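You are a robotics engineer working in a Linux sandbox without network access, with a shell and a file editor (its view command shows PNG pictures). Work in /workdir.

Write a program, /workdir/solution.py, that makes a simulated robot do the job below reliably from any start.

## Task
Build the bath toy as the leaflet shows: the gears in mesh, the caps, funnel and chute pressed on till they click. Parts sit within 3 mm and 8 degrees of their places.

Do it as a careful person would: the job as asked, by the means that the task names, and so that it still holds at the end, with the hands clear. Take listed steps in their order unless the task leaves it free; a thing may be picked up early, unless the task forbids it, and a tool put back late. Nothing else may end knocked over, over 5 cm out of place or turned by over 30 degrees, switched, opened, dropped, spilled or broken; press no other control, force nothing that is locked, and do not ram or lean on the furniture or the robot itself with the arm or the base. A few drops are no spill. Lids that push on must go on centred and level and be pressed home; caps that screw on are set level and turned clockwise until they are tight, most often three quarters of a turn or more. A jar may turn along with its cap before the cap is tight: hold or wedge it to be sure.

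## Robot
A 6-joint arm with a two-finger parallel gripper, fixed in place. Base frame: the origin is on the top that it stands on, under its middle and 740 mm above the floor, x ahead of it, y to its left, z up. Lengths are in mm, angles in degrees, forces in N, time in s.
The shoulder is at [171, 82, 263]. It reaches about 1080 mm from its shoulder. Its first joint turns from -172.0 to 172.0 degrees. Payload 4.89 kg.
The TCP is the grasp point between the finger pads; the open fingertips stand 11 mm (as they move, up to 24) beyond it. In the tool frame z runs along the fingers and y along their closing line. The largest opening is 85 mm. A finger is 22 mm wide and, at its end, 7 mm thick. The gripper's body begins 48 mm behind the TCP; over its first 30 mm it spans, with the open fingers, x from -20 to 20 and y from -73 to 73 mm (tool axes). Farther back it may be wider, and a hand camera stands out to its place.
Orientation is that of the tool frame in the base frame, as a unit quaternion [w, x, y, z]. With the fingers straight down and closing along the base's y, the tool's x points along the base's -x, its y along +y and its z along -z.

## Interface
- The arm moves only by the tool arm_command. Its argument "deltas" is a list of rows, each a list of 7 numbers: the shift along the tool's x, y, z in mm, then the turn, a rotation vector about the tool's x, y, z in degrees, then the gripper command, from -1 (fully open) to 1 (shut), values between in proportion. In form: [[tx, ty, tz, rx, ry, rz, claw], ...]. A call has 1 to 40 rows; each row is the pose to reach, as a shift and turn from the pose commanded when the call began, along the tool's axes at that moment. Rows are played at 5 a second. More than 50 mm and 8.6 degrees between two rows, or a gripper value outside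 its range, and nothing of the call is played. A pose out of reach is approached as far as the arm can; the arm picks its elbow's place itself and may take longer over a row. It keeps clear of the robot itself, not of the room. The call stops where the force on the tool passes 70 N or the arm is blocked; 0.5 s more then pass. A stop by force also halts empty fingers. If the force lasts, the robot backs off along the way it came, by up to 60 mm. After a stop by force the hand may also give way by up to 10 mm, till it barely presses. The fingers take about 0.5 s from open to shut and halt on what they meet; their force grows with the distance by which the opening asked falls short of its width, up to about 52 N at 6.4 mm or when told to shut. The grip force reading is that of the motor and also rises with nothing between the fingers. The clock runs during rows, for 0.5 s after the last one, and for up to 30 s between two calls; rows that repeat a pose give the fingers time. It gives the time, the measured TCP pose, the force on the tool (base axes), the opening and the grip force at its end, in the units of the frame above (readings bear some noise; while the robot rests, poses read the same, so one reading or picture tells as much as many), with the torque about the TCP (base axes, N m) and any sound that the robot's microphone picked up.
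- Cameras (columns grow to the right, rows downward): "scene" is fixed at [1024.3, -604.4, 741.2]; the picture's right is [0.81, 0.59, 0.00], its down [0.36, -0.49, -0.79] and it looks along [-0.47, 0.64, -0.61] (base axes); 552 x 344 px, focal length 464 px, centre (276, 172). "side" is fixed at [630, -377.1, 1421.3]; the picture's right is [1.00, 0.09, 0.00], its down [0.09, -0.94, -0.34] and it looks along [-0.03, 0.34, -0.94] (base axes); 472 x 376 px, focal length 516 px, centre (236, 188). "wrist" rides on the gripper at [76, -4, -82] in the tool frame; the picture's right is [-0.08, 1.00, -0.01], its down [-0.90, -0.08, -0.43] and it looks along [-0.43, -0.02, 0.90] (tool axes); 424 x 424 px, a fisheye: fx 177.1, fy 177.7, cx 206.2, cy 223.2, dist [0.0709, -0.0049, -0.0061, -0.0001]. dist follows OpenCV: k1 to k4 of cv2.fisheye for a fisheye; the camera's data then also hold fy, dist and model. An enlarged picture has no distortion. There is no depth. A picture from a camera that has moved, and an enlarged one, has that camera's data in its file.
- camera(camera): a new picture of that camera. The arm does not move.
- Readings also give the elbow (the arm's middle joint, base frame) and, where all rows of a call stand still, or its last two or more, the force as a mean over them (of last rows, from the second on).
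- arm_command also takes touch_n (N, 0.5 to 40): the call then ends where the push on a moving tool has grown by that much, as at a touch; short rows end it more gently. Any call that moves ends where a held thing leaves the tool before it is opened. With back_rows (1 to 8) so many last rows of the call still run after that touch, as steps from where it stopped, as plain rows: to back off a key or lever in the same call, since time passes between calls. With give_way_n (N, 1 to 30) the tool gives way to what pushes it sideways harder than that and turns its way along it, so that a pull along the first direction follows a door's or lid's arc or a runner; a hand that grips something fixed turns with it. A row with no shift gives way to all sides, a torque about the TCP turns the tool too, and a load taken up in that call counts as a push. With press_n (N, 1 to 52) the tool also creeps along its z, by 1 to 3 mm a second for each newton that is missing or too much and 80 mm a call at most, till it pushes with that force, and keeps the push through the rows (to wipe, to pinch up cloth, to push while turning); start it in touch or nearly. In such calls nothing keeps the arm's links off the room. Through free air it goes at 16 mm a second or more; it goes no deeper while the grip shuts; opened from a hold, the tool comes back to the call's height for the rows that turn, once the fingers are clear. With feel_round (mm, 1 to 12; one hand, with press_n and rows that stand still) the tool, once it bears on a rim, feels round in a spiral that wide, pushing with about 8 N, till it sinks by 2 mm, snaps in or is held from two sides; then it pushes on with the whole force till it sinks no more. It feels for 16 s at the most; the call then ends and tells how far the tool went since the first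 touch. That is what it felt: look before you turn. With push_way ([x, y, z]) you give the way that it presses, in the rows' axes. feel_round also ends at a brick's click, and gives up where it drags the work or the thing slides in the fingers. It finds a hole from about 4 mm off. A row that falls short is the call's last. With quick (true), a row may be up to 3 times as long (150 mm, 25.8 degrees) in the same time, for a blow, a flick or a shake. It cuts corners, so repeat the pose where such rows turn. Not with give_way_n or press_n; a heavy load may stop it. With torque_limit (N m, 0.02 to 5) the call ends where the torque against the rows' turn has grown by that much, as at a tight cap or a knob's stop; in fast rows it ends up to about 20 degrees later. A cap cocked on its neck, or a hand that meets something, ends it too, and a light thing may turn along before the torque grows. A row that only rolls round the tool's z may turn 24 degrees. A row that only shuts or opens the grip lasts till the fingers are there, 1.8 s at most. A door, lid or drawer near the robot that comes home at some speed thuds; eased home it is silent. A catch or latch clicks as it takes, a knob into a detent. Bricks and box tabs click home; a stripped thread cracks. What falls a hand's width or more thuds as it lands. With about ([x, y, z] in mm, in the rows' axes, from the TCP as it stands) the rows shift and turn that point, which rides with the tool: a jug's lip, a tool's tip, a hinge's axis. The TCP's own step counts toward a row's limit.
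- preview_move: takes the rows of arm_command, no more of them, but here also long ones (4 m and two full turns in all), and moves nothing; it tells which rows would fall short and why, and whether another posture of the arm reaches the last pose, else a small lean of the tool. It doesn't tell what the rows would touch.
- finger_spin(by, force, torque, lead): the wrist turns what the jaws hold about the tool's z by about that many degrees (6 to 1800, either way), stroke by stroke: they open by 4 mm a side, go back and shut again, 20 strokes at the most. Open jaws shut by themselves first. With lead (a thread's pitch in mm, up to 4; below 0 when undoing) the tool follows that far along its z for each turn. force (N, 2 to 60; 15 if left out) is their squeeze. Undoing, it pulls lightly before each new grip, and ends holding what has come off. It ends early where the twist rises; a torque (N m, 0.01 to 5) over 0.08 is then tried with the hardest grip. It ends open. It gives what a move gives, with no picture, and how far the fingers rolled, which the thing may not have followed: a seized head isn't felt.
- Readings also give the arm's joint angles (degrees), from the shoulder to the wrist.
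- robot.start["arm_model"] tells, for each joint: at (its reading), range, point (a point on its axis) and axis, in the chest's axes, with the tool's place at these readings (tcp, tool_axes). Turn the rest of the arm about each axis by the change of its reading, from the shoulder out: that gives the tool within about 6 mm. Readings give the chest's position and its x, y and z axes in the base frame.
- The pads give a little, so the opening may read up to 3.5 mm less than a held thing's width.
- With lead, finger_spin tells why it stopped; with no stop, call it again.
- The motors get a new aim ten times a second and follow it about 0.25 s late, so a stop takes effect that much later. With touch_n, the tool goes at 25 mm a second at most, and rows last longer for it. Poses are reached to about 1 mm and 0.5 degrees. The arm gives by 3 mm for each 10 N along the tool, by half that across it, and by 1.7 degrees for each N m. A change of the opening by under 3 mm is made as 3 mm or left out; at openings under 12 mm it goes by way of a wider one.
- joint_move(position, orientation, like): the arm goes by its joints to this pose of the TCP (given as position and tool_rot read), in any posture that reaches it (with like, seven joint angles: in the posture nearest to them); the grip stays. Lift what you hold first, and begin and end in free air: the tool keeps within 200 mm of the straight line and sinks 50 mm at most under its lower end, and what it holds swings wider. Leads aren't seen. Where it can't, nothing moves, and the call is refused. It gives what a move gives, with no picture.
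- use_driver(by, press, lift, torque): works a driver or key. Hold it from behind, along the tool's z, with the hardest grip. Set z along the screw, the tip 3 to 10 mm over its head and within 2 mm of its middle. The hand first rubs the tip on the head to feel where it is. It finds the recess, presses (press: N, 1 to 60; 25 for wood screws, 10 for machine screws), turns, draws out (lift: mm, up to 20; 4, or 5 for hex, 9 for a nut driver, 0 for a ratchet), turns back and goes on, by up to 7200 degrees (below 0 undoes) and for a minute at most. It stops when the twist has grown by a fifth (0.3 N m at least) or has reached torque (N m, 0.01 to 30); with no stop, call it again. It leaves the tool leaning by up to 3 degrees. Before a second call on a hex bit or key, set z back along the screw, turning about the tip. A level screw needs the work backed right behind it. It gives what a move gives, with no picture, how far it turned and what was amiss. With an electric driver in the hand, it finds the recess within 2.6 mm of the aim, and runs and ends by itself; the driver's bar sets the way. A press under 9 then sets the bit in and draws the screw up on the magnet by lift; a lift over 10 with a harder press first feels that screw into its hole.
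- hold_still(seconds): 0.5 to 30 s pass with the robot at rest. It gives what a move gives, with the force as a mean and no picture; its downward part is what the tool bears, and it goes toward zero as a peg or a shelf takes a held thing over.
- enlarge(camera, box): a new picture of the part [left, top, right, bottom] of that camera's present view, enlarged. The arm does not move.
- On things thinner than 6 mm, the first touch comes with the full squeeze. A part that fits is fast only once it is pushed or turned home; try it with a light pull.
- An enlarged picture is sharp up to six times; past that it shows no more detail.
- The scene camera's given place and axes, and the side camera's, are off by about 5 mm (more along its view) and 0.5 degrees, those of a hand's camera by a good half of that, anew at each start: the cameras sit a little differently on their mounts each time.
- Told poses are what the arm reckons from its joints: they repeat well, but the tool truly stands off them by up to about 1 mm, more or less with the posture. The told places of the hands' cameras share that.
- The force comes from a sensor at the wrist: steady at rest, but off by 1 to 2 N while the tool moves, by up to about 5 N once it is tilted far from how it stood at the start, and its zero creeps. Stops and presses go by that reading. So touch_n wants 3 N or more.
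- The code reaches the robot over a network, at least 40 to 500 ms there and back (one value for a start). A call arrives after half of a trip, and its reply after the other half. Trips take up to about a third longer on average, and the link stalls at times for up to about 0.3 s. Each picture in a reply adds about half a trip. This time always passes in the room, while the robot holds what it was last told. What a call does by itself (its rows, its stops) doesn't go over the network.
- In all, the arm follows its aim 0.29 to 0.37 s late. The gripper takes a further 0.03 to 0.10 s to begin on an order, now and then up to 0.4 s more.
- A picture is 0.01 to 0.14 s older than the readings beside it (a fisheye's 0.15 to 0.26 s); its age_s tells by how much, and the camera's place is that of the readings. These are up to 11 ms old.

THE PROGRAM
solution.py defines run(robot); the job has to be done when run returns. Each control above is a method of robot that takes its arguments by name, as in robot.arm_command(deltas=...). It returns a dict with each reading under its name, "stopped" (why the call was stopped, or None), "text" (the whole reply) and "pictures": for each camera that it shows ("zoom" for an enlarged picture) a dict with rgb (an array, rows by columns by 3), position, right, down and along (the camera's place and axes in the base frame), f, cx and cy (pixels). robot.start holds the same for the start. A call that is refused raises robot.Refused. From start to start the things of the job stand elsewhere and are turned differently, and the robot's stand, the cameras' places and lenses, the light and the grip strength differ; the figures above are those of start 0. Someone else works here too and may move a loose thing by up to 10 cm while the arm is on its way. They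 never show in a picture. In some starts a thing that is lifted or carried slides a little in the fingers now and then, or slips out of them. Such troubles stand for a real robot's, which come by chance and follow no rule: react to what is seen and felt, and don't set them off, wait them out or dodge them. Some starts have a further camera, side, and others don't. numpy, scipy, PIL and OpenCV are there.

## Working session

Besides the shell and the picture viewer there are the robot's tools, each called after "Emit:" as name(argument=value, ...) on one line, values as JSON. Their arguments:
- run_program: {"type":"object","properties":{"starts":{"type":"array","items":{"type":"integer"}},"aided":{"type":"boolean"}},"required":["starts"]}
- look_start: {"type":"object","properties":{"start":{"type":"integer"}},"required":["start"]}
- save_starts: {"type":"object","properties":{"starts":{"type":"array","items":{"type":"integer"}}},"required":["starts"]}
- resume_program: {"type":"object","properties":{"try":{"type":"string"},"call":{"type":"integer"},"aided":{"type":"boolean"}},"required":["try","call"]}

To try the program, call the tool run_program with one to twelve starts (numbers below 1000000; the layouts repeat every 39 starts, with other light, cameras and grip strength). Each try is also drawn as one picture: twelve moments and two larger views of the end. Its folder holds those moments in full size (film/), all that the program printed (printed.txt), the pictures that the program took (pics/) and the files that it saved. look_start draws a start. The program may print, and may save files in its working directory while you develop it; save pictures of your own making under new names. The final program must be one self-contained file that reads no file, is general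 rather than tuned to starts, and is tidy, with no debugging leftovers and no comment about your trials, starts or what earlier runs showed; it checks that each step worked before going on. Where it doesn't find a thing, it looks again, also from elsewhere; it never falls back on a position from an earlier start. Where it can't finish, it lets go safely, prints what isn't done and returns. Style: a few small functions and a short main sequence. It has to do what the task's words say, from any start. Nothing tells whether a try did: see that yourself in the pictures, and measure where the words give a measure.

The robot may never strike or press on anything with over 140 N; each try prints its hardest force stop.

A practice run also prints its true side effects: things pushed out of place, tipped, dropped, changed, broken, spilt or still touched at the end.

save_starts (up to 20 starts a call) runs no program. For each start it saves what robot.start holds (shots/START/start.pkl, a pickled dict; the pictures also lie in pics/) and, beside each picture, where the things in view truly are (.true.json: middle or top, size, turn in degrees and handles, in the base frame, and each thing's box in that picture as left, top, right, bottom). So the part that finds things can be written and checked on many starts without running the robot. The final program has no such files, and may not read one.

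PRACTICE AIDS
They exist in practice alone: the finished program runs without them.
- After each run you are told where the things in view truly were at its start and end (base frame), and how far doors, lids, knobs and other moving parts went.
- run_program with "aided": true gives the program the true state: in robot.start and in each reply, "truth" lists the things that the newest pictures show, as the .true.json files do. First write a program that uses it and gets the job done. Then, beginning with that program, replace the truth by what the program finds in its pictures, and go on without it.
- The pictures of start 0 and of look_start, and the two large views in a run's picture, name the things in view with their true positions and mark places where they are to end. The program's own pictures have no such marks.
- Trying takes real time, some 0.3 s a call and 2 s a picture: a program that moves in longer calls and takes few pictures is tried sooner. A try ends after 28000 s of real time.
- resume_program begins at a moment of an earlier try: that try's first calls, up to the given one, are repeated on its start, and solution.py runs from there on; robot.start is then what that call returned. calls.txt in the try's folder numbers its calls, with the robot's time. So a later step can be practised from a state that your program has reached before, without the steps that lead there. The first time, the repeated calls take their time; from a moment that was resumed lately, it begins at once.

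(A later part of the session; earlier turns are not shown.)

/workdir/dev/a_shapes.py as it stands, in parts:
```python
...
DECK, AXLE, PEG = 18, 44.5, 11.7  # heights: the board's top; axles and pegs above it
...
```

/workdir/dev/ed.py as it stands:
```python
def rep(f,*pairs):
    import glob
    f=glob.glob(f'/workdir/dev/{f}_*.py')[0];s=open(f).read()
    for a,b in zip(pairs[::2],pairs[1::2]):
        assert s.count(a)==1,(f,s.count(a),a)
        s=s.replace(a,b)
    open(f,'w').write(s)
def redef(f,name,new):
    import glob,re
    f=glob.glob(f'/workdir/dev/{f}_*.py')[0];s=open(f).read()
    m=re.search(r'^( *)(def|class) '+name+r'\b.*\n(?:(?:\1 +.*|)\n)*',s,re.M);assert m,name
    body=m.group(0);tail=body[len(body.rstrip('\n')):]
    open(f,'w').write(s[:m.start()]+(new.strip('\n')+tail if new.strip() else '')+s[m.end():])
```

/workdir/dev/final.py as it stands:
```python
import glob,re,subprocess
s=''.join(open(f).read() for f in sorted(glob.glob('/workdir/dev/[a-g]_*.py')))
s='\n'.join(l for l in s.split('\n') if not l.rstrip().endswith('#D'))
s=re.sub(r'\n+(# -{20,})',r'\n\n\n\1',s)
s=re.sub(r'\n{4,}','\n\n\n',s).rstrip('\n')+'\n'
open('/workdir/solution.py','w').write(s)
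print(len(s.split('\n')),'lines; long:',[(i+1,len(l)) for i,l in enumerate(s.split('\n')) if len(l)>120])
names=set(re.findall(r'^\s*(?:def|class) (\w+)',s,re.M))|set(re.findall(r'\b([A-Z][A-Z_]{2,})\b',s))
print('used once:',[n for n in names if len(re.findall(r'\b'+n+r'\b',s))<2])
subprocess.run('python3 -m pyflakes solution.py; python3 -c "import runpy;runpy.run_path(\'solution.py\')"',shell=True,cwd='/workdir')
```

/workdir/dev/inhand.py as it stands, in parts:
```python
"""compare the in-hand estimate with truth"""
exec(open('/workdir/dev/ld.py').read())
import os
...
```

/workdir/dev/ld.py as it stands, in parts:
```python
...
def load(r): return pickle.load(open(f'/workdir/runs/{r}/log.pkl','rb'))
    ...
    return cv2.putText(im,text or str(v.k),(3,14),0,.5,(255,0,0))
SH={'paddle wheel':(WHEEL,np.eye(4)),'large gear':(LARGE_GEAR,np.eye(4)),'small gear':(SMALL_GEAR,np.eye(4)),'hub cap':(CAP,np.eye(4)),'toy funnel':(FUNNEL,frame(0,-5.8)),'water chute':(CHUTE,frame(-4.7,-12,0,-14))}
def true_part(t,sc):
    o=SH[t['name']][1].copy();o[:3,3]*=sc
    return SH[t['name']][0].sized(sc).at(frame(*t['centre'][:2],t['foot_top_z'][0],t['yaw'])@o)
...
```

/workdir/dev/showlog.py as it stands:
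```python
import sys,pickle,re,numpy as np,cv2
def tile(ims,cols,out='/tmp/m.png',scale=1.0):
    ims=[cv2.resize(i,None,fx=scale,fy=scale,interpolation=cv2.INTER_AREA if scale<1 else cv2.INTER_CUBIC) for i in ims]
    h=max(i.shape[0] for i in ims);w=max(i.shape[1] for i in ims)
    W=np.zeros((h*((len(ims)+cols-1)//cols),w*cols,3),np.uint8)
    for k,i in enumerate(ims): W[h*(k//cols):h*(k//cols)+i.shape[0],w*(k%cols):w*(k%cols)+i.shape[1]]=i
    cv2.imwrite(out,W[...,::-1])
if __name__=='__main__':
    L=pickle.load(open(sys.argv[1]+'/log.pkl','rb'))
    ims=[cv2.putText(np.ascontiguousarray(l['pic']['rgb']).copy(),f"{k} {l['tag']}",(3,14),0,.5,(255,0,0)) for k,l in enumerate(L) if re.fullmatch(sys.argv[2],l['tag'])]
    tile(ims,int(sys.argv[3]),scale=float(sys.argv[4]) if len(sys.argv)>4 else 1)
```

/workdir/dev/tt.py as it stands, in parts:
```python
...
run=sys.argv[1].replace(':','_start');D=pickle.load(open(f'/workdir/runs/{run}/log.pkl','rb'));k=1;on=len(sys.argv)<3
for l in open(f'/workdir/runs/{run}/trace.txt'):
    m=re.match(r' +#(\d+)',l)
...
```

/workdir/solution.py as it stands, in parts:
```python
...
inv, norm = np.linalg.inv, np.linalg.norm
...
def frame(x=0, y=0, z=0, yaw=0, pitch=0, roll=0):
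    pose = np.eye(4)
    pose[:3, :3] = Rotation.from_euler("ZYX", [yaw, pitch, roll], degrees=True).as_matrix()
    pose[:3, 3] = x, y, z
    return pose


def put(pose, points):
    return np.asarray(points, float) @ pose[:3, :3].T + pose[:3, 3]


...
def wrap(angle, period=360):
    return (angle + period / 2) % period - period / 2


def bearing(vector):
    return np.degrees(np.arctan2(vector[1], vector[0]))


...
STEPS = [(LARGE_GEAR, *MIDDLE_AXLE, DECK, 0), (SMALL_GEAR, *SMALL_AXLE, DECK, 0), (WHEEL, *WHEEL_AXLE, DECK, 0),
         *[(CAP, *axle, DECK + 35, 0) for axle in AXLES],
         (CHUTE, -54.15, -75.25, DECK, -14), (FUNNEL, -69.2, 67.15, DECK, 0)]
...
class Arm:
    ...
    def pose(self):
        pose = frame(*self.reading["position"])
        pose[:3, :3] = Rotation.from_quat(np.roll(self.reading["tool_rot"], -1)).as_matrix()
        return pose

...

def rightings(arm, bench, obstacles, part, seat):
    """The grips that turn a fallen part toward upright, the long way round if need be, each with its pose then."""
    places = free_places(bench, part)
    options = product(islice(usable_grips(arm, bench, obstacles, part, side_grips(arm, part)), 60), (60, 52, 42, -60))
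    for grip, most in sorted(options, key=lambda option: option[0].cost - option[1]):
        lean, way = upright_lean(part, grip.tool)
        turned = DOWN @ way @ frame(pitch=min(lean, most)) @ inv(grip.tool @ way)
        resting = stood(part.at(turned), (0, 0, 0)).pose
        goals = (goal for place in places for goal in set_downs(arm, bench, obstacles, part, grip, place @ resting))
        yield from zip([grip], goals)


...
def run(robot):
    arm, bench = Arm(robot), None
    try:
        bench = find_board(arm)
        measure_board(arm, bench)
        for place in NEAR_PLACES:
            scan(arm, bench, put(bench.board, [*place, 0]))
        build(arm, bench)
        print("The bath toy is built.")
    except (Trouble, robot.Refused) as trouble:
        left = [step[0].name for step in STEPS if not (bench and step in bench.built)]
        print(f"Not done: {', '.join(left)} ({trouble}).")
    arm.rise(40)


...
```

```bash
cd /workdir && python3 - <<'E'
exec(open('dev/ld.py').read())
R=[]
for r in sorted(glob.glob('runs/03[2578]_start*')):
    D=load(r[5:]);T={}
    if 'is built' not in open(r+'/trace.txt').read(): continue
    L=[]
    for c in D['log'][-8:]:
        t=c['r'] and c['r'].get('truth')
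        if t:
            t=t['things'] if isinstance(t,dict) else t
            if len(t)>=len(L): L=t
    g={t['name']:t for t in L}
    if len([t for t in L if t['name']!='leaflet'])<8: continue
    B,s=D['board'],D['scale']
    def ph(a,na,b,nb):
        f=bearing(np.subtract(g[b]['centre'],g[a]['centre']));return wrap(na*(g[a]['yaw']-f)+nb*(g[b]['yaw']-f-180)-180)/360
    e=[]
    for t in L:
        if t['name'] in SH:
            p=true_part(t,s);st=min([x for x in STEPS if x[0].name==p.name],key=lambda x:norm(put(B,np.multiply(x[1:4],s))-p.pose[:3,3]))
            d=inv(B@frame(*np.multiply(st[1:4],s),st[4]))@p.pose
            e.append((norm(d[:2,3]),abs(d[2,3]),t['tilt'],abs(bearing(d[:,0]))*(p.symmetry==360)))
    snaps=sum(str(c['r'].get('heard','')).count('snap') for c in D['log'] if c['r'])
    R.append([ph('large gear',16,'small gear',12),ph('large gear',16,'paddle wheel',10),*np.max(e,0),snaps])
R=np.array(R);print(len(R),'runs; mesh phase L-S, L-W (teeth), xy, z, tilt, yaw, snaps');print(R.min(0),R.max(0),R.std(0))
E
python3 dev/final.py; grep -n -E '#D|print\(|trial[s]? [0-9]|start [0-9]' solution.py; python3 - <<'E'
import ast,re
s=open('/workdir/solution.py').read();t=ast.parse(s)
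for n in t.body:
    if isinstance(n,(ast.Import,ast.ImportFrom)):
        for a in n.names:
            x=a.asname or a.name
            if len(re.findall(r'(?<![\w.])'+x+r'\b',s))<2: print('unused import',x)
for f in ast.walk(t):
    if isinstance(f,ast.FunctionDef):
        used={n.id for n in ast.walk(f) if isinstance(n,ast.Name) and isinstance(n.ctx,ast.Load)}
        names={n.id for n in ast.walk(f) if isinstance(n,ast.Name) and isinstance(n.ctx,ast.Store)}|{a.arg for a in f.args.args}
        if names-used-{'_','self'}: print(f.name,names-used-{'_','self'})
print(max((f.end_lineno-f.lineno,f.name) for f in ast.walk(t) if isinstance(f,ast.FunctionDef)))
E
```

```text
47 runs; mesh phase L-S, L-W (teeth), xy, z, tilt, yaw, snaps
[-0.23 -0.17  0.71  0.18  0.    0.    5.  ] [0.16 0.18 1.9  2.9  0.   1.27 5.  ] [0.11 0.1  0.28 0.56 0.   0.29 0.  ]
1364 lines; long: []
used once: ['TM_CCORR', 'CHAIN_APPROX_NONE', 'INTER_AREA', 'MORPH_CLOSE', 'ZYX', 'MORPH_OPEN', 'RETR_EXTERNAL', 'INTER_LINEAR']
1331:            print(f"Trying again: {trouble}")
1359:        print("The bath toy is built.")
1362:        print(f"Not done: {', '.join(left)} ({trouble}).")
rightings {'seat'}
(30, 'refine')
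python3.13: No module named pyflakes
```

```bash
cd /workdir && python3 - <<'E'
exec(open('dev/ld.py').read())
R=[]
for r in sorted(glob.glob('runs/03[2578]_start*')):
    D=load(r[5:])
    if 'is built' not in open(r+'/trace.txt').read(): continue
    L=[]
    for c in D['log'][-8:]:
        t=c['r'] and c['r'].get('truth')
        if t:
            t=t['things'] if isinstance(t,dict) else t
            if len(t)>=len(L): L=t
    g={t['name']:t for t in L}
    if len([t for t in L if t['name']!='leaflet'])<8: continue
    s=D['scale'];z0=g['large gear']['foot_top_z'][0];top=g['large gear']['foot_top_z'][1]
    caps=[t['foot_top_z'][0]-top for t in L if t['name']=='hub cap']
    R.append([z0-(D['board'][2,3]+DECK*s),*[g[n]['foot_top_z'][0]-z0 for n in ('small gear','paddle wheel','toy funnel','water chute')],min(caps),max(caps)])
R=np.array(R);print('deck estimate error | small, wheel, funnel, chute foot vs large gear | cap foot above hub (min,max)');print(R.min(0),R.mean(0),R.max(0),sep='\n')
E
```

```text
deck estimate error | small, wheel, funnel, chute foot vs large gear | cap foot above hub (min,max)
[-0.97  0.    0.    0.    0.    0.    0.  ]
[0.52 0.   0.   0.11 0.11 0.91 0.96]
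[2.9 0.  0.  1.  1.  1.  2. ]
```

```bash
cd /workdir && python3 - <<'E'
exec(open('dev/ld.py').read())
import re
R=[]
for r in sorted(glob.glob('runs/03[2578]_start*')):
    D=load(r[5:]);tr=open(r+'/trace.txt').read()
    z=[t['foot_top_z'][0] for c in D['log'][-8:] if c['r'] and c['r'].get('truth') for t in (c['r']['truth']['things'] if isinstance(c['r']['truth'],dict) else c['r']['truth']) if t['name']=='large gear'][-1]
    e=z-(D['board'][2,3]+DECK*D['scale'])
    ins=[np.array(m.split(),float) for m,s in re.findall(r'inspect \[(.*)\] (.*)',tr) if float(s)>0.6]
    low=[float(m) for m in re.findall(r'lower (-?[\d.]+) \[.*\n.*release',tr)][:3]
    R.append((round(float(e),1),r[5:],low,round(float(np.median([i[2] for i in ins])),1),round(float(np.sort([norm(i) for i in ins])[-1]),1),D['mount'][:3,3].round(1).tolist()))
R.sort()
for x in R[:3]+R[-7:]: print(x)
print(sorted(x[4] for x in R)[-12:])
E
```

```text
(-1.0, '032_start48', [0.5, 0.9, 0.1], 1.4, 2.0, [0.7, 3.6, -1.0])
(-0.8, '032_start41', [0.2, 0.3, 0.7], 0.7, 2.1, [1.5, 3.3, 3.0])
(-0.8, '037_start163', [0.1, 0.3, 0.5], 1.2, 2.4, [0.7, 3.2, -3.9])
(1.3, '038_start801875', [0.5, 1.5, 0.6], 1.4, 2.1, [2.7, 3.6, 1.6])
(1.5, '035_start145', [0.4, 0.9, 0.5], 0.4, 1.0, [0.4, -3.4, -0.3])
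(1.6, '035_start142', [0.6, 1.2, 1.4], 0.4, 1.4, [1.3, 1.5, 3.9])
(1.6, '038_start937710', [3.6, 0.5, 0.3], -0.1, 2.3, [0.9, -0.7, 2.7])
(1.7, '032_start42', [0.8, 0.7, 0.5], 0.2, 2.8, [0.3, 0.2, -4.2])
(1.8, '037_start159', [0.5, 0.1, 0.6], 0.6, 1.5, [-0.8, -0.7, 3.0])
(2.9, '032_start40', [1.4, 0.7, 0.9], 0.5, 1.3, [0.1, -0.6, 0.2])
[2.7, 2.7, 2.7, 2.8, 2.8, 2.8, 2.9, 3.3, 3.4, 3.5, 4.3, 9.3]
```

```bash
cd /workdir && python3 - <<'E'
exec(open('dev/ed.py').read())
rep('f','def rightings(arm, bench, obstacles, part, seat):','def rightings(arm, bench, obstacles, part, _seat):')
E
python3 dev/final.py 2>/dev/null | head -1; md5sum solution.py; cp solution.py dev/solution_final.py
```

```text
1364 lines; long: []
c3451d15efc46afcc6ea3f368bfbdf44  solution.py
```

Emit:
run_program(starts=[195,196,197,198,199,200,201,202,203,204])

```text
start 195: the program ran to its end; ended at 669 s after 435 calls; force stops 0; side effects: none; picture: runs/039_start195/film.png
truly, at the start (base frame, mm): paddle wheel middle [960.0, 80.0, 17.0], turned 166.0 degrees; large gear middle [724.0, 70.0, 17.0], turned 147.0 degrees; small gear middle [434.0, -98.0, 17.0], turned 122.0 degrees; hub cap middle [235.0, 299.0, 8.0], turned -19.0 degrees; hub cap middle [880.0, 45.0, 8.0], turned 155.0 degrees; hub cap middle [867.0, 170.0, 8.0], turned 54.0 degrees; toy funnel middle [339.0, 229.0, 15.0], turned -44.0 degrees; water chute middle [186.0, 48.0, 14.0], turned -107.0 degrees
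truly, at the end (base frame, mm): paddle wheel middle [545.0, 135.0, 35.0], turned 167.0 degrees; large gear middle [590.0, 108.0, 35.0], turned 146.0 degrees; small gear middle [637.0, 141.0, 35.0], turned 137.0 degrees; hub cap middle [590.0, 108.0, 61.0], turned -60.0 degrees; hub cap middle [637.0, 141.0, 61.0], turned 163.0 degrees; hub cap middle [545.0, 135.0, 61.0], turned 53.0 degrees; toy funnel middle [538.0, 206.0, 33.0], turned -12.0 degrees; water chute middle [528.0, 69.0, 32.0], turned -12.0 degrees; leaflet middle [720.0, 440.0, 134.0], turned -9.0 degrees
The bath toy is built.

start 196: the program ran to its end; ended at 693 s after 426 calls; force stops 0; side effects: none; picture: runs/039_start196/film.png
truly, at the start (base frame, mm): paddle wheel middle [592.0, 38.0, 8.0], turned 106.0 degrees; large gear middle [976.0, -79.0, 8.0], turned -102.0 degrees; small gear middle [247.0, -382.0, 8.0], turned 114.0 degrees; hub cap middle [928.0, -150.0, -1.0], turned -179.0 degrees; hub cap middle [388.0, -119.0, -1.0], turned 163.0 degrees; hub cap middle [314.0, -260.0, -1.0], turned -77.0 degrees; toy funnel middle [871.0, -69.0, 6.0], turned -7.0 degrees; water chute middle [315.0, -150.0, 5.0], turned -53.0 degrees
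truly, at the end (base frame, mm): paddle wheel middle [613.0, -135.0, 25.0], turned 95.0 degrees; large gear middle [563.0, -128.0, 25.0], turned -103.0 degrees; small gear middle [533.0, -174.0, 25.0], turned 162.0 degrees; hub cap middle [562.0, -127.0, 50.0], turned -178.0 degrees; hub cap middle [534.0, -174.0, 50.0], turned 159.0 degrees; hub cap middle [613.0, -135.0, 50.0], turned -50.0 degrees; toy funnel middle [645.0, -195.0, 23.0], turned -170.0 degrees; water chute middle [603.0, -70.0, 22.0], turned -170.0 degrees; leaflet middle [589.0, -351.0, 114.0], turned -170.0 degrees
The bath toy is built.

start 197: the program ran to its end; ended at 678 s after 472 calls; force stops 0; side effects: none; picture: runs/039_start197/film.png
truly, at the start (base frame, mm): paddle wheel middle [782.0, -450.0, 7.0], turned -93.0 degrees; large gear middle [720.0, -355.0, 7.0], turned -126.0 degrees; small gear middle [312.0, -345.0, 7.0], turned 170.0 degrees; hub cap middle [362.0, -561.0, -1.0], turned -55.0 degrees; hub cap middle [299.0, -451.0, -1.0], turned 131.0 degrees; hub cap middle [329.0, -170.0, -1.0], turned 78.0 degrees; toy funnel middle [571.0, -220.0, 5.0], turned 173.0 degrees; water chute middle [77.0, -341.0, 4.0], turned 173.0 degrees
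truly, at the end (base frame, mm): paddle wheel middle [498.0, -418.0, 24.0], turned -113.0 degrees; large gear middle [457.0, -392.0, 24.0], turned -149.0 degrees; small gear middle [412.0, -421.0, 24.0], turned 166.0 degrees; hub cap middle [413.0, -420.0, 48.0], turned -49.0 degrees; hub cap middle [457.0, -391.0, 48.0], turned 149.0 degrees; hub cap middle [498.0, -418.0, 48.0], turned 68.0 degrees; toy funnel middle [502.0, -484.0, 22.0], turned 165.0 degrees; water chute middle [516.0, -357.0, 21.0], turned 166.0 degrees; leaflet middle [347.0, -709.0, 128.0], turned 170.0 degrees
Trying again: the cap has moved
The bath toy is built.

start 198: the program ran to its end; ended at 665 s after 496 calls; force stops 0; side effects: none; picture: runs/039_start198/film.png
truly, at the start (base frame, mm): paddle wheel middle [333.0, -205.0, 10.0], turned 42.0 degrees; large gear middle [726.0, -225.0, 10.0], turned -3.0 degrees; small gear middle [785.0, -344.0, 10.0], turned 68.0 degrees; hub cap middle [571.0, -24.0, 1.0], turned -135.0 degrees; hub cap middle [799.0, -177.0, 1.0], turned -115.0 degrees; hub cap middle [796.0, -285.0, 1.0], turned 13.0 degrees; toy funnel middle [585.0, -302.0, 8.0], turned -166.0 degrees; water chute middle [339.0, -105.0, 7.0], turned 176.0 degrees; leaflet middle [487.0, 177.0, 135.0], turned -1.0 degrees
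truly, at the end (base frame, mm): paddle wheel middle [496.0, -139.0, 27.0], turned 41.0 degrees; large gear middle [543.0, -158.0, 27.0], turned 15.0 degrees; small gear middle [581.0, -120.0, 27.0], turned 42.0 degrees; hub cap middle [543.0, -157.0, 51.0], turned -155.0 degrees; hub cap middle [497.0, -140.0, 51.0], turned -115.0 degrees; hub cap middle [580.0, -120.0, 51.0], turned 20.0 degrees; toy funnel middle [479.0, -75.0, 25.0], turned -3.0 degrees; water chute middle [491.0, -203.0, 24.0], turned -3.0 degrees; leaflet middle [487.0, 177.0, 135.0], turned -1.0 degrees
Trying again: the large gear could not be lifted
The bath toy is built.

start 199: the program ran to its end; ended at 660 s after 488 calls; force stops 0; side effects: none; picture: runs/039_start199/film.png
truly, at the start (base frame, mm): paddle wheel middle [699.0, -197.0, 9.0], turned 140.0 degrees; large gear middle [743.0, -321.0, 9.0], turned -36.0 degrees; small gear middle [300.0, -391.0, 9.0], turned 177.0 degrees; hub cap middle [882.0, -225.0, 0.0], turned -109.0 degrees; hub cap middle [204.0, -352.0, 0.0], turned 25.0 degrees; hub cap middle [441.0, -150.0, 0.0], turned -155.0 degrees; toy funnel middle [500.0, -140.0, 7.0], turned -117.0 degrees; water chute middle [751.0, -433.0, 6.0], turned 73.0 degrees; leaflet middle [332.0, -561.0, 119.0], turned 172.0 degrees
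truly, at the end (base frame, mm): paddle wheel middle [556.0, -324.0, 26.0], turned 121.0 degrees; large gear middle [513.0, -300.0, 26.0], turned -40.0 degrees; small gear middle [470.0, -332.0, 26.0], turned -172.0 degrees; hub cap middle [556.0, -324.0, 50.0], turned -159.0 degrees; hub cap middle [513.0, -300.0, 50.0], turned 53.0 degrees; hub cap middle [470.0, -332.0, 50.0], turned -178.0 degrees; toy funnel middle [564.0, -391.0, 24.0], turned 169.0 degrees; water chute middle [571.0, -262.0, 23.0], turned 168.0 degrees; leaflet middle [332.0, -561.0, 119.0], turned 172.0 degrees
Trying again: the large gear has moved
The bath toy is built.

start 200: the program ran to its end; ended at 607 s after 441 calls; force stops 0; side effects: none; picture: runs/039_start200/film.png
truly, at the start (base frame, mm): paddle wheel middle [821.0, 88.0, 9.0], turned 171.0 degrees; large gear middle [792.0, -244.0, 9.0], turned -58.0 degrees; small gear middle [433.0, -181.0, 9.0], turned -70.0 degrees; hub cap middle [588.0, -11.0, 0.0], turned -16.0 degrees; hub cap middle [501.0, -13.0, 0.0], turned 100.0 degrees; hub cap middle [328.0, -275.0, 0.0], turned 5.0 degrees; toy funnel middle [751.0, -10.0, 7.0], turned 84.0 degrees; water chute middle [538.0, -312.0, 6.0], turned 70.0 degrees
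truly, at the end (base frame, mm): paddle wheel middle [630.0, -154.0, 27.0], turned 125.0 degrees; large gear middle [579.0, -146.0, 27.0], turned -58.0 degrees; small gear middle [548.0, -194.0, 27.0], turned -81.0 degrees; hub cap middle [630.0, -154.0, 53.0], turned -28.0 degrees; hub cap middle [548.0, -193.0, 53.0], turned 80.0 degrees; hub cap middle [578.0, -146.0, 53.0], turned 32.0 degrees; toy funnel middle [662.0, -217.0, 25.0], turned -171.0 degrees; water chute middle [622.0, -88.0, 24.0], turned -171.0 degrees; leaflet middle [705.0, -463.0, 120.0], turned -168.0 degrees
The bath toy is built.

start 201: the program ran to its end; ended at 872 s after 561 calls; force stops 0; side effects: none; picture: runs/039_start201/film.png
truly, at the start (base frame, mm): paddle wheel middle [840.0, -163.0, 13.0], turned -104.0 degrees; large gear middle [868.0, -505.0, 13.0], turned 124.0 degrees; small gear middle [551.0, -83.0, 13.0], turned -124.0 degrees; hub cap middle [660.0, -335.0, 4.0], turned -62.0 degrees; hub cap middle [580.0, -153.0, 4.0], turned 73.0 degrees; hub cap middle [132.0, -340.0, 4.0], turned -177.0 degrees; toy funnel middle [401.0, -76.0, 11.0], turned 48.0 degrees; water chute middle [291.0, -248.0, 10.0], turned 168.0 degrees; leaflet middle [422.0, -564.0, 129.0], turned 156.0 degrees
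truly, at the end (base frame, mm): paddle wheel middle [520.0, -323.0, 30.0], turned -147.0 degrees; large gear middle [477.0, -298.0, 30.0], turned 101.0 degrees; small gear middle [432.0, -329.0, 30.0], turned -162.0 degrees; hub cap middle [433.0, -329.0, 55.0], turned -74.0 degrees; hub cap middle [520.0, -323.0, 55.0], turned 54.0 degrees; hub cap middle [477.0, -298.0, 55.0], turned -144.0 degrees; toy funnel middle [527.0, -391.0, 28.0], turned 168.0 degrees; water chute middle [536.0, -260.0, 27.0], turned 168.0 degrees; leaflet middle [422.0, -564.0, 129.0], turned 156.0 degrees
Trying again: the chute could not be lifted
Trying again: the funnel has moved
The bath toy is built.

start 202: the program ran to its end; ended at 718 s after 539 calls; force stops 0; side effects: none; picture: runs/039_start202/film.png
truly, at the start (base frame, mm): paddle wheel middle [284.0, -472.0, 14.0], turned -174.0 degrees; large gear middle [674.0, -333.0, 14.0], turned 45.0 degrees; small gear middle [422.0, -164.0, 14.0], turned 37.0 degrees; hub cap middle [519.0, -235.0, 5.0], turned -161.0 degrees; hub cap middle [243.0, -282.0, 5.0], turned -75.0 degrees; hub cap middle [234.0, -401.0, 5.0], turned -168.0 degrees; toy funnel middle [589.0, -462.0, 12.0], turned -44.0 degrees; water chute middle [755.0, -404.0, 11.0], turned 44.0 degrees; leaflet middle [366.0, -682.0, 123.0], turned 169.0 degrees
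truly, at the end (base frame, mm): paddle wheel middle [484.0, -373.0, 31.0], turned -150.0 degrees; large gear middle [441.0, -345.0, 31.0], turned 31.0 degrees; small gear middle [395.0, -376.0, 31.0], turned 17.0 degrees; hub cap middle [484.0, -372.0, 57.0], turned -151.0 degrees; hub cap middle [395.0, -376.0, 57.0], turned -72.0 degrees; hub cap middle [441.0, -345.0, 57.0], turned -146.0 degrees; toy funnel middle [489.0, -442.0, 29.0], turned 166.0 degrees; water chute middle [503.0, -309.0, 28.0], turned 166.0 degrees; leaflet middle [366.0, -682.0, 123.0], turned 169.0 degrees
Trying again: the cap could not be lifted
Trying again: stopped in row 5: the held thing left the tool; the commanded pose is now the measured one
The bath toy is built.

start 203: the program ran to its end; ended at 764 s after 454 calls; force stops 0; side effects: none; picture: runs/039_start203/film.png
truly, at the start (base frame, mm): paddle wheel middle [308.0, -153.0, 15.0], turned 38.0 degrees; large gear middle [642.0, -155.0, 15.0], turned 146.0 degrees; small gear middle [777.0, -404.0, 15.0], turned 174.0 degrees; hub cap middle [501.0, -163.0, 5.0], turned -108.0 degrees; hub cap middle [279.0, -291.0, 5.0], turned -125.0 degrees; hub cap middle [210.0, -95.0, 5.0], turned -153.0 degrees; toy funnel middle [201.0, -424.0, 13.0], turned -145.0 degrees; water chute middle [776.0, -561.0, 11.0], turned -13.0 degrees; leaflet middle [426.0, -663.0, 134.0], turned 165.0 degrees
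truly, at the end (base frame, mm): paddle wheel middle [488.0, -322.0, 34.0], turned 33.0 degrees; large gear middle [440.0, -294.0, 34.0], turned 124.0 degrees; small gear middle [390.0, -330.0, 34.0], turned 169.0 degrees; hub cap middle [489.0, -322.0, 62.0], turned -124.0 degrees; hub cap middle [390.0, -330.0, 62.0], turned -118.0 degrees; hub cap middle [439.0, -294.0, 62.0], turned -162.0 degrees; toy funnel middle [497.0, -399.0, 32.0], turned 168.0 degrees; water chute middle [506.0, -252.0, 31.0], turned 168.0 degrees; leaflet middle [426.0, -663.0, 134.0], turned 165.0 degrees
The bath toy is built.

start 204: the program ran to its end; ended at 609 s after 457 calls; force stops 0; side effects: none; picture: runs/039_start204/film.png
truly, at the start (base frame, mm): paddle wheel middle [746.0, -517.0, 14.0], turned -43.0 degrees; large gear middle [583.0, -533.0, 14.0], turned 143.0 degrees; small gear middle [711.0, -366.0, 14.0], turned 107.0 degrees; hub cap middle [577.0, -385.0, 5.0], turned -20.0 degrees; hub cap middle [183.0, -318.0, 5.0], turned 177.0 degrees; hub cap middle [236.0, -198.0, 5.0], turned -81.0 degrees; toy funnel middle [364.0, -511.0, 12.0], turned 4.0 degrees; water chute middle [399.0, -159.0, 11.0], turned 62.0 degrees
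truly, at the end (base frame, mm): paddle wheel middle [467.0, -371.0, 33.0], turned -68.0 degrees; large gear middle [419.0, -346.0, 33.0], turned 146.0 degrees; small gear middle [371.0, -382.0, 33.0], turned 82.0 degrees; hub cap middle [419.0, -345.0, 60.0], turned -25.0 degrees; hub cap middle [468.0, -371.0, 60.0], turned -161.0 degrees; hub cap middle [372.0, -382.0, 60.0], turned -69.0 degrees; toy funnel middle [478.0, -446.0, 31.0], turned 170.0 degrees; water chute middle [482.0, -302.0, 30.0], turned 170.0 degrees; leaflet middle [467.0, -710.0, 131.0], turned 169.0 degrees
The bath toy is built.
```

Emit:
run_program(starts=[205,206,207,208,209,210,211,212,213,214])

```text
start 205: the program ran to its end; ended at 634 s after 452 calls; force stops 0; side effects: none; picture: runs/040_start205/film.png
truly, at the start (base frame, mm): paddle wheel middle [758.0, -129.0, 7.0], turned -16.0 degrees; large gear middle [739.0, -258.0, 7.0], turned -52.0 degrees; small gear middle [326.0, -244.0, 7.0], turned -6.0 degrees; hub cap middle [549.0, -156.0, -1.0], turned 139.0 degrees; hub cap middle [305.0, -368.0, -1.0], turned -114.0 degrees; hub cap middle [108.0, -284.0, -1.0], turned 93.0 degrees; toy funnel middle [656.0, -430.0, 5.0], turned 104.0 degrees; water chute middle [487.0, -450.0, 4.0], turned -114.0 degrees; leaflet middle [378.0, -604.0, 128.0], turned 170.0 degrees
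truly, at the end (base frame, mm): paddle wheel middle [546.0, -290.0, 25.0], turned -45.0 degrees; large gear middle [499.0, -268.0, 25.0], turned -49.0 degrees; small gear middle [457.0, -306.0, 25.0], turned -6.0 degrees; hub cap middle [457.0, -306.0, 50.0], turned 121.0 degrees; hub cap middle [546.0, -289.0, 50.0], turned -93.0 degrees; hub cap middle [499.0, -268.0, 50.0], turned 128.0 degrees; toy funnel middle [560.0, -358.0, 23.0], turned 174.0 degrees; water chute middle [555.0, -224.0, 22.0], turned 174.0 degrees; leaflet middle [378.0, -604.0, 128.0], turned 170.0 degrees
The bath toy is built.

start 206: the program ran to its end; ended at 670 s after 458 calls; force stops 0; side effects: none; picture: runs/040_start206/film.png
truly, at the start (base frame, mm): paddle wheel middle [749.0, -491.0, 13.0], turned 146.0 degrees; large gear middle [364.0, -423.0, 13.0], turned 136.0 degrees; small gear middle [687.0, -344.0, 13.0], turned 152.0 degrees; hub cap middle [335.0, -186.0, 4.0], turned -153.0 degrees; hub cap middle [571.0, -700.0, 4.0], turned 61.0 degrees; hub cap middle [547.0, -548.0, 4.0], turned -21.0 degrees; toy funnel middle [416.0, -54.0, 11.0], turned -130.0 degrees; water chute middle [213.0, -101.0, 10.0], turned 153.0 degrees
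truly, at the end (base frame, mm): paddle wheel middle [479.0, -270.0, 32.0], turned 160.0 degrees; large gear middle [491.0, -326.0, 32.0], turned 141.0 degrees; small gear middle [551.0, -337.0, 32.0], turned 137.0 degrees; hub cap middle [550.0, -337.0, 60.0], turned -153.0 degrees; hub cap middle [478.0, -271.0, 60.0], turned 82.0 degrees; hub cap middle [491.0, -326.0, 60.0], turned -7.0 degrees; toy funnel middle [529.0, -213.0, 30.0], turned -59.0 degrees; water chute middle [415.0, -306.0, 29.0], turned -60.0 degrees; leaflet middle [827.0, -232.0, 131.0], turned -63.0 degrees
The bath toy is built.

start 207: the program ran to its end; ended at 640 s after 464 calls; force stops 0; side effects: none; picture: runs/040_start207/film.png
truly, at the start (base frame, mm): paddle wheel middle [283.0, -294.0, 11.0], turned 43.0 degrees; large gear middle [552.0, -433.0, 11.0], turned -24.0 degrees; small gear middle [684.0, -577.0, 11.0], turned 14.0 degrees; hub cap middle [402.0, -80.0, 2.0], turned -159.0 degrees; hub cap middle [703.0, -267.0, 2.0], turned -121.0 degrees; hub cap middle [715.0, -400.0, 2.0], turned 145.0 degrees; toy funnel middle [525.0, 25.0, 9.0], turned -93.0 degrees; water chute middle [383.0, 78.0, 8.0], turned 101.0 degrees
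truly, at the end (base frame, mm): paddle wheel middle [483.0, -267.0, 27.0], turned 70.0 degrees; large gear middle [495.0, -315.0, 27.0], turned -17.0 degrees; small gear middle [547.0, -325.0, 27.0], turned 37.0 degrees; hub cap middle [483.0, -267.0, 52.0], turned -163.0 degrees; hub cap middle [495.0, -315.0, 52.0], turned -130.0 degrees; hub cap middle [547.0, -325.0, 52.0], turned 138.0 degrees; toy funnel middle [527.0, -217.0, 26.0], turned -59.0 degrees; water chute middle [428.0, -298.0, 25.0], turned -59.0 degrees; leaflet middle [831.0, -207.0, 118.0], turned -54.0 degrees
Trying again: the cap has moved
The bath toy is built.

start 208: the program ran to its end; ended at 619 s after 467 calls; force stops 0; side effects: none; picture: runs/040_start208/film.png
truly, at the start (base frame, mm): paddle wheel middle [910.0, 62.0, 13.0], turned 110.0 degrees; large gear middle [525.0, 70.0, 13.0], turned 115.0 degrees; small gear middle [322.0, -188.0, 13.0], turned 82.0 degrees; hub cap middle [768.0, 41.0, 4.0], turned -127.0 degrees; hub cap middle [726.0, -165.0, 4.0], turned 81.0 degrees; hub cap middle [365.0, -53.0, 4.0], turned 159.0 degrees; toy funnel middle [788.0, -97.0, 11.0], turned -81.0 degrees; water chute middle [973.0, -60.0, 10.0], turned -154.0 degrees
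truly, at the end (base frame, mm): paddle wheel middle [633.0, -60.0, 32.0], turned 104.0 degrees; large gear middle [578.0, -56.0, 32.0], turned 95.0 degrees; small gear middle [552.0, -109.0, 32.0], turned 100.0 degrees; hub cap middle [632.0, -60.0, 58.0], turned -132.0 degrees; hub cap middle [552.0, -108.0, 58.0], turned 86.0 degrees; hub cap middle [578.0, -57.0, 58.0], turned 160.0 degrees; toy funnel middle [671.0, -121.0, 30.0], turned -165.0 degrees; water chute middle [617.0, 8.0, 29.0], turned -165.0 degrees; leaflet middle [588.0, -403.0, 136.0], turned -162.0 degrees
Trying again: the large gear has moved
The bath toy is built.

start 209: the program ran to its end; ended at 615 s after 413 calls; force stops 0; side effects: none; picture: runs/040_start209/film.png
truly, at the start (base frame, mm): paddle wheel middle [407.0, -117.0, 12.0], turned 179.0 degrees; large gear middle [927.0, -27.0, 12.0], turned -149.0 degrees; small gear middle [716.0, 74.0, 12.0], turned 116.0 degrees; hub cap middle [823.0, -83.0, 3.0], turned 103.0 degrees; hub cap middle [560.0, -279.0, 3.0], turned -96.0 degrees; hub cap middle [321.0, -288.0, 3.0], turned 32.0 degrees; toy funnel middle [374.0, 67.0, 10.0], turned -108.0 degrees; water chute middle [676.0, -255.0, 9.0], turned 3.0 degrees
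truly, at the end (base frame, mm): paddle wheel middle [636.0, -116.0, 31.0], turned -168.0 degrees; large gear middle [582.0, -109.0, 31.0], turned -168.0 degrees; small gear middle [551.0, -160.0, 31.0], turned 102.0 degrees; hub cap middle [550.0, -160.0, 58.0], turned 93.0 degrees; hub cap middle [636.0, -116.0, 58.0], turned -78.0 degrees; hub cap middle [581.0, -109.0, 58.0], turned 67.0 degrees; toy funnel middle [672.0, -181.0, 29.0], turned -169.0 degrees; water chute middle [625.0, -46.0, 28.0], turned -169.0 degrees; leaflet middle [526.0, -464.0, 128.0], turned -163.0 degrees
The bath toy is built.

start 210: the program ran to its end; ended at 684 s after 526 calls; force stops 0; side effects: none; picture: runs/040_start210/film.png
truly, at the start (base frame, mm): paddle wheel middle [172.0, 372.0, 9.0], turned 121.0 degrees; large gear middle [82.0, 169.0, 9.0], turned 75.0 degrees; small gear middle [84.0, 942.0, 9.0], turned 63.0 degrees; hub cap middle [34.0, 327.0, 0.0], turned -45.0 degrees; hub cap middle [32.0, 745.0, 0.0], turned -121.0 degrees; hub cap middle [-87.0, 607.0, 0.0], turned -6.0 degrees; toy funnel middle [37.0, 851.0, 7.0], turned 31.0 degrees; water chute middle [-40.0, 485.0, 6.0], turned 107.0 degrees; leaflet middle [-254.0, 482.0, 123.0], turned 90.0 degrees
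truly, at the end (base frame, mm): paddle wheel middle [80.0, 521.0, 27.0], turned 141.0 degrees; large gear middle [92.0, 572.0, 27.0], turned 73.0 degrees; small gear middle [46.0, 605.0, 27.0], turned 48.0 degrees; hub cap middle [80.0, 521.0, 53.0], turned -44.0 degrees; hub cap middle [91.0, 572.0, 53.0], turned -127.0 degrees; hub cap middle [46.0, 605.0, 53.0], turned -23.0 degrees; toy funnel middle [15.0, 493.0, 25.0], turned 95.0 degrees; water chute middle [147.0, 525.0, 24.0], turned 96.0 degrees; leaflet middle [-254.0, 482.0, 123.0], turned 90.0 degrees
Trying again: the large gear has moved
The bath toy is built.

start 211: the program ran to its end; ended at 605 s after 454 calls; force stops 0; side effects: none; picture: runs/040_start211/film.png
truly, at the start (base frame, mm): paddle wheel middle [851.0, 349.0, 14.0], turned -146.0 degrees; large gear middle [839.0, 178.0, 14.0], turned -114.0 degrees; small gear middle [348.0, 82.0, 14.0], turned 132.0 degrees; hub cap middle [740.0, 204.0, 5.0], turned 97.0 degrees; hub cap middle [353.0, -61.0, 5.0], turned 111.0 degrees; hub cap middle [298.0, -157.0, 5.0], turned 118.0 degrees; toy funnel middle [408.0, 30.0, 12.0], turned -81.0 degrees; water chute middle [458.0, 278.0, 11.0], turned -140.0 degrees; leaflet middle [687.0, -145.0, 128.0], turned -147.0 degrees
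truly, at the end (base frame, mm): paddle wheel middle [579.0, 160.0, 31.0], turned -144.0 degrees; large gear middle [530.0, 148.0, 31.0], turned -99.0 degrees; small gear middle [520.0, 95.0, 31.0], turned 118.0 degrees; hub cap middle [520.0, 95.0, 56.0], turned 88.0 degrees; hub cap middle [579.0, 160.0, 56.0], turned 133.0 degrees; hub cap middle [530.0, 148.0, 56.0], turned 153.0 degrees; toy funnel middle [630.0, 115.0, 29.0], turned -149.0 degrees; water chute middle [547.0, 216.0, 28.0], turned -149.0 degrees; leaflet middle [687.0, -145.0, 128.0], turned -147.0 degrees
The bath toy is built.

start 212: the program ran to its end; ended at 723 s after 526 calls; force stops 0; side effects: none; picture: runs/040_start212/film.png
truly, at the start (base frame, mm): paddle wheel middle [828.0, -307.0, 13.0], turned -165.0 degrees; large gear middle [307.0, 141.0, 13.0], turned -101.0 degrees; small gear middle [667.0, -340.0, 13.0], turned -2.0 degrees; hub cap middle [419.0, 66.0, 4.0], turned 160.0 degrees; hub cap middle [527.0, -412.0, 4.0], turned 176.0 degrees; hub cap middle [600.0, -418.0, 4.0], turned -131.0 degrees; toy funnel middle [520.0, 9.0, 11.0], turned 22.0 degrees; water chute middle [247.0, -207.0, 10.0], turned -74.0 degrees; leaflet middle [770.0, 15.0, 136.0], turned -51.0 degrees
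truly, at the end (base frame, mm): paddle wheel middle [531.0, -178.0, 30.0], turned 176.0 degrees; large gear middle [551.0, -226.0, 30.0], turned -139.0 degrees; small gear middle [607.0, -226.0, 30.0], turned -5.0 degrees; hub cap middle [531.0, -178.0, 57.0], turned 129.0 degrees; hub cap middle [607.0, -226.0, 56.0], turned -170.0 degrees; hub cap middle [551.0, -226.0, 56.0], turned -117.0 degrees; toy funnel middle [567.0, -118.0, 28.0], turned -48.0 degrees; water chute middle [479.0, -220.0, 27.0], turned -48.0 degrees; leaflet middle [770.0, 15.0, 136.0], turned -51.0 degrees
Trying again: the small gear has moved
The bath toy is built.

start 213: the program ran to its end; ended at 794 s after 576 calls; force stops 0; side effects: none; picture: runs/040_start213/film.png
truly, at the start (base frame, mm): paddle wheel middle [888.0, -426.0, 8.0], turned 53.0 degrees; large gear middle [725.0, -218.0, 8.0], turned 92.0 degrees; small gear middle [408.0, -210.0, 8.0], turned 64.0 degrees; hub cap middle [827.0, -282.0, -1.0], turned -80.0 degrees; hub cap middle [590.0, -132.0, -1.0], turned -73.0 degrees; hub cap middle [459.0, -397.0, -1.0], turned 136.0 degrees; toy funnel middle [721.0, -356.0, 6.0], turned 68.0 degrees; water chute middle [378.0, -135.0, 5.0], turned -26.0 degrees
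truly, at the end (base frame, mm): paddle wheel middle [582.0, -246.0, 24.0], turned 82.0 degrees; large gear middle [536.0, -230.0, 24.0], turned 89.0 degrees; small gear middle [500.0, -268.0, 24.0], turned 64.0 degrees; hub cap middle [500.0, -268.0, 48.0], turned -91.0 degrees; hub cap middle [582.0, -246.0, 48.0], turned -84.0 degrees; hub cap middle [536.0, -229.0, 48.0], turned 151.0 degrees; toy funnel middle [601.0, -309.0, 23.0], turned 179.0 degrees; water chute middle [586.0, -183.0, 22.0], turned 179.0 degrees; leaflet middle [452.0, -595.0, 118.0], turned 180.0 degrees
Trying again: the large gear has moved
Trying again: the funnel does not go over its post
The bath toy is built.

start 214: the program ran to its end; ended at 619 s after 424 calls; force stops 0; side effects: none; picture: runs/040_start214/film.png
truly, at the start (base frame, mm): paddle wheel middle [311.0, 705.0, 16.0], turned -104.0 degrees; large gear middle [368.0, 211.0, 16.0], turned 49.0 degrees; small gear middle [482.0, 89.0, 16.0], turned -162.0 degrees; hub cap middle [375.0, 355.0, 6.0], turned 68.0 degrees; hub cap middle [206.0, 492.0, 6.0], turned -54.0 degrees; hub cap middle [163.0, 388.0, 6.0], turned -49.0 degrees; toy funnel middle [278.0, 827.0, 14.0], turned -171.0 degrees; water chute middle [177.0, 623.0, 13.0], turned 110.0 degrees; leaflet middle [631.0, 541.0, 126.0], turned -112.0 degrees
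truly, at the end (base frame, mm): paddle wheel middle [349.0, 547.0, 34.0], turned -96.0 degrees; large gear middle [327.0, 498.0, 34.0], turned 86.0 degrees; small gear middle [365.0, 454.0, 34.0], turned -125.0 degrees; hub cap middle [349.0, 547.0, 61.0], turned 82.0 degrees; hub cap middle [326.0, 498.0, 61.0], turned -64.0 degrees; hub cap middle [365.0, 454.0, 61.0], turned -67.0 degrees; toy funnel middle [421.0, 562.0, 32.0], turned -96.0 degrees; water chute middle [280.0, 557.0, 31.0], turned -96.0 degrees; leaflet middle [631.0, 541.0, 126.0], turned -112.0 degrees
The bath toy is built.
```

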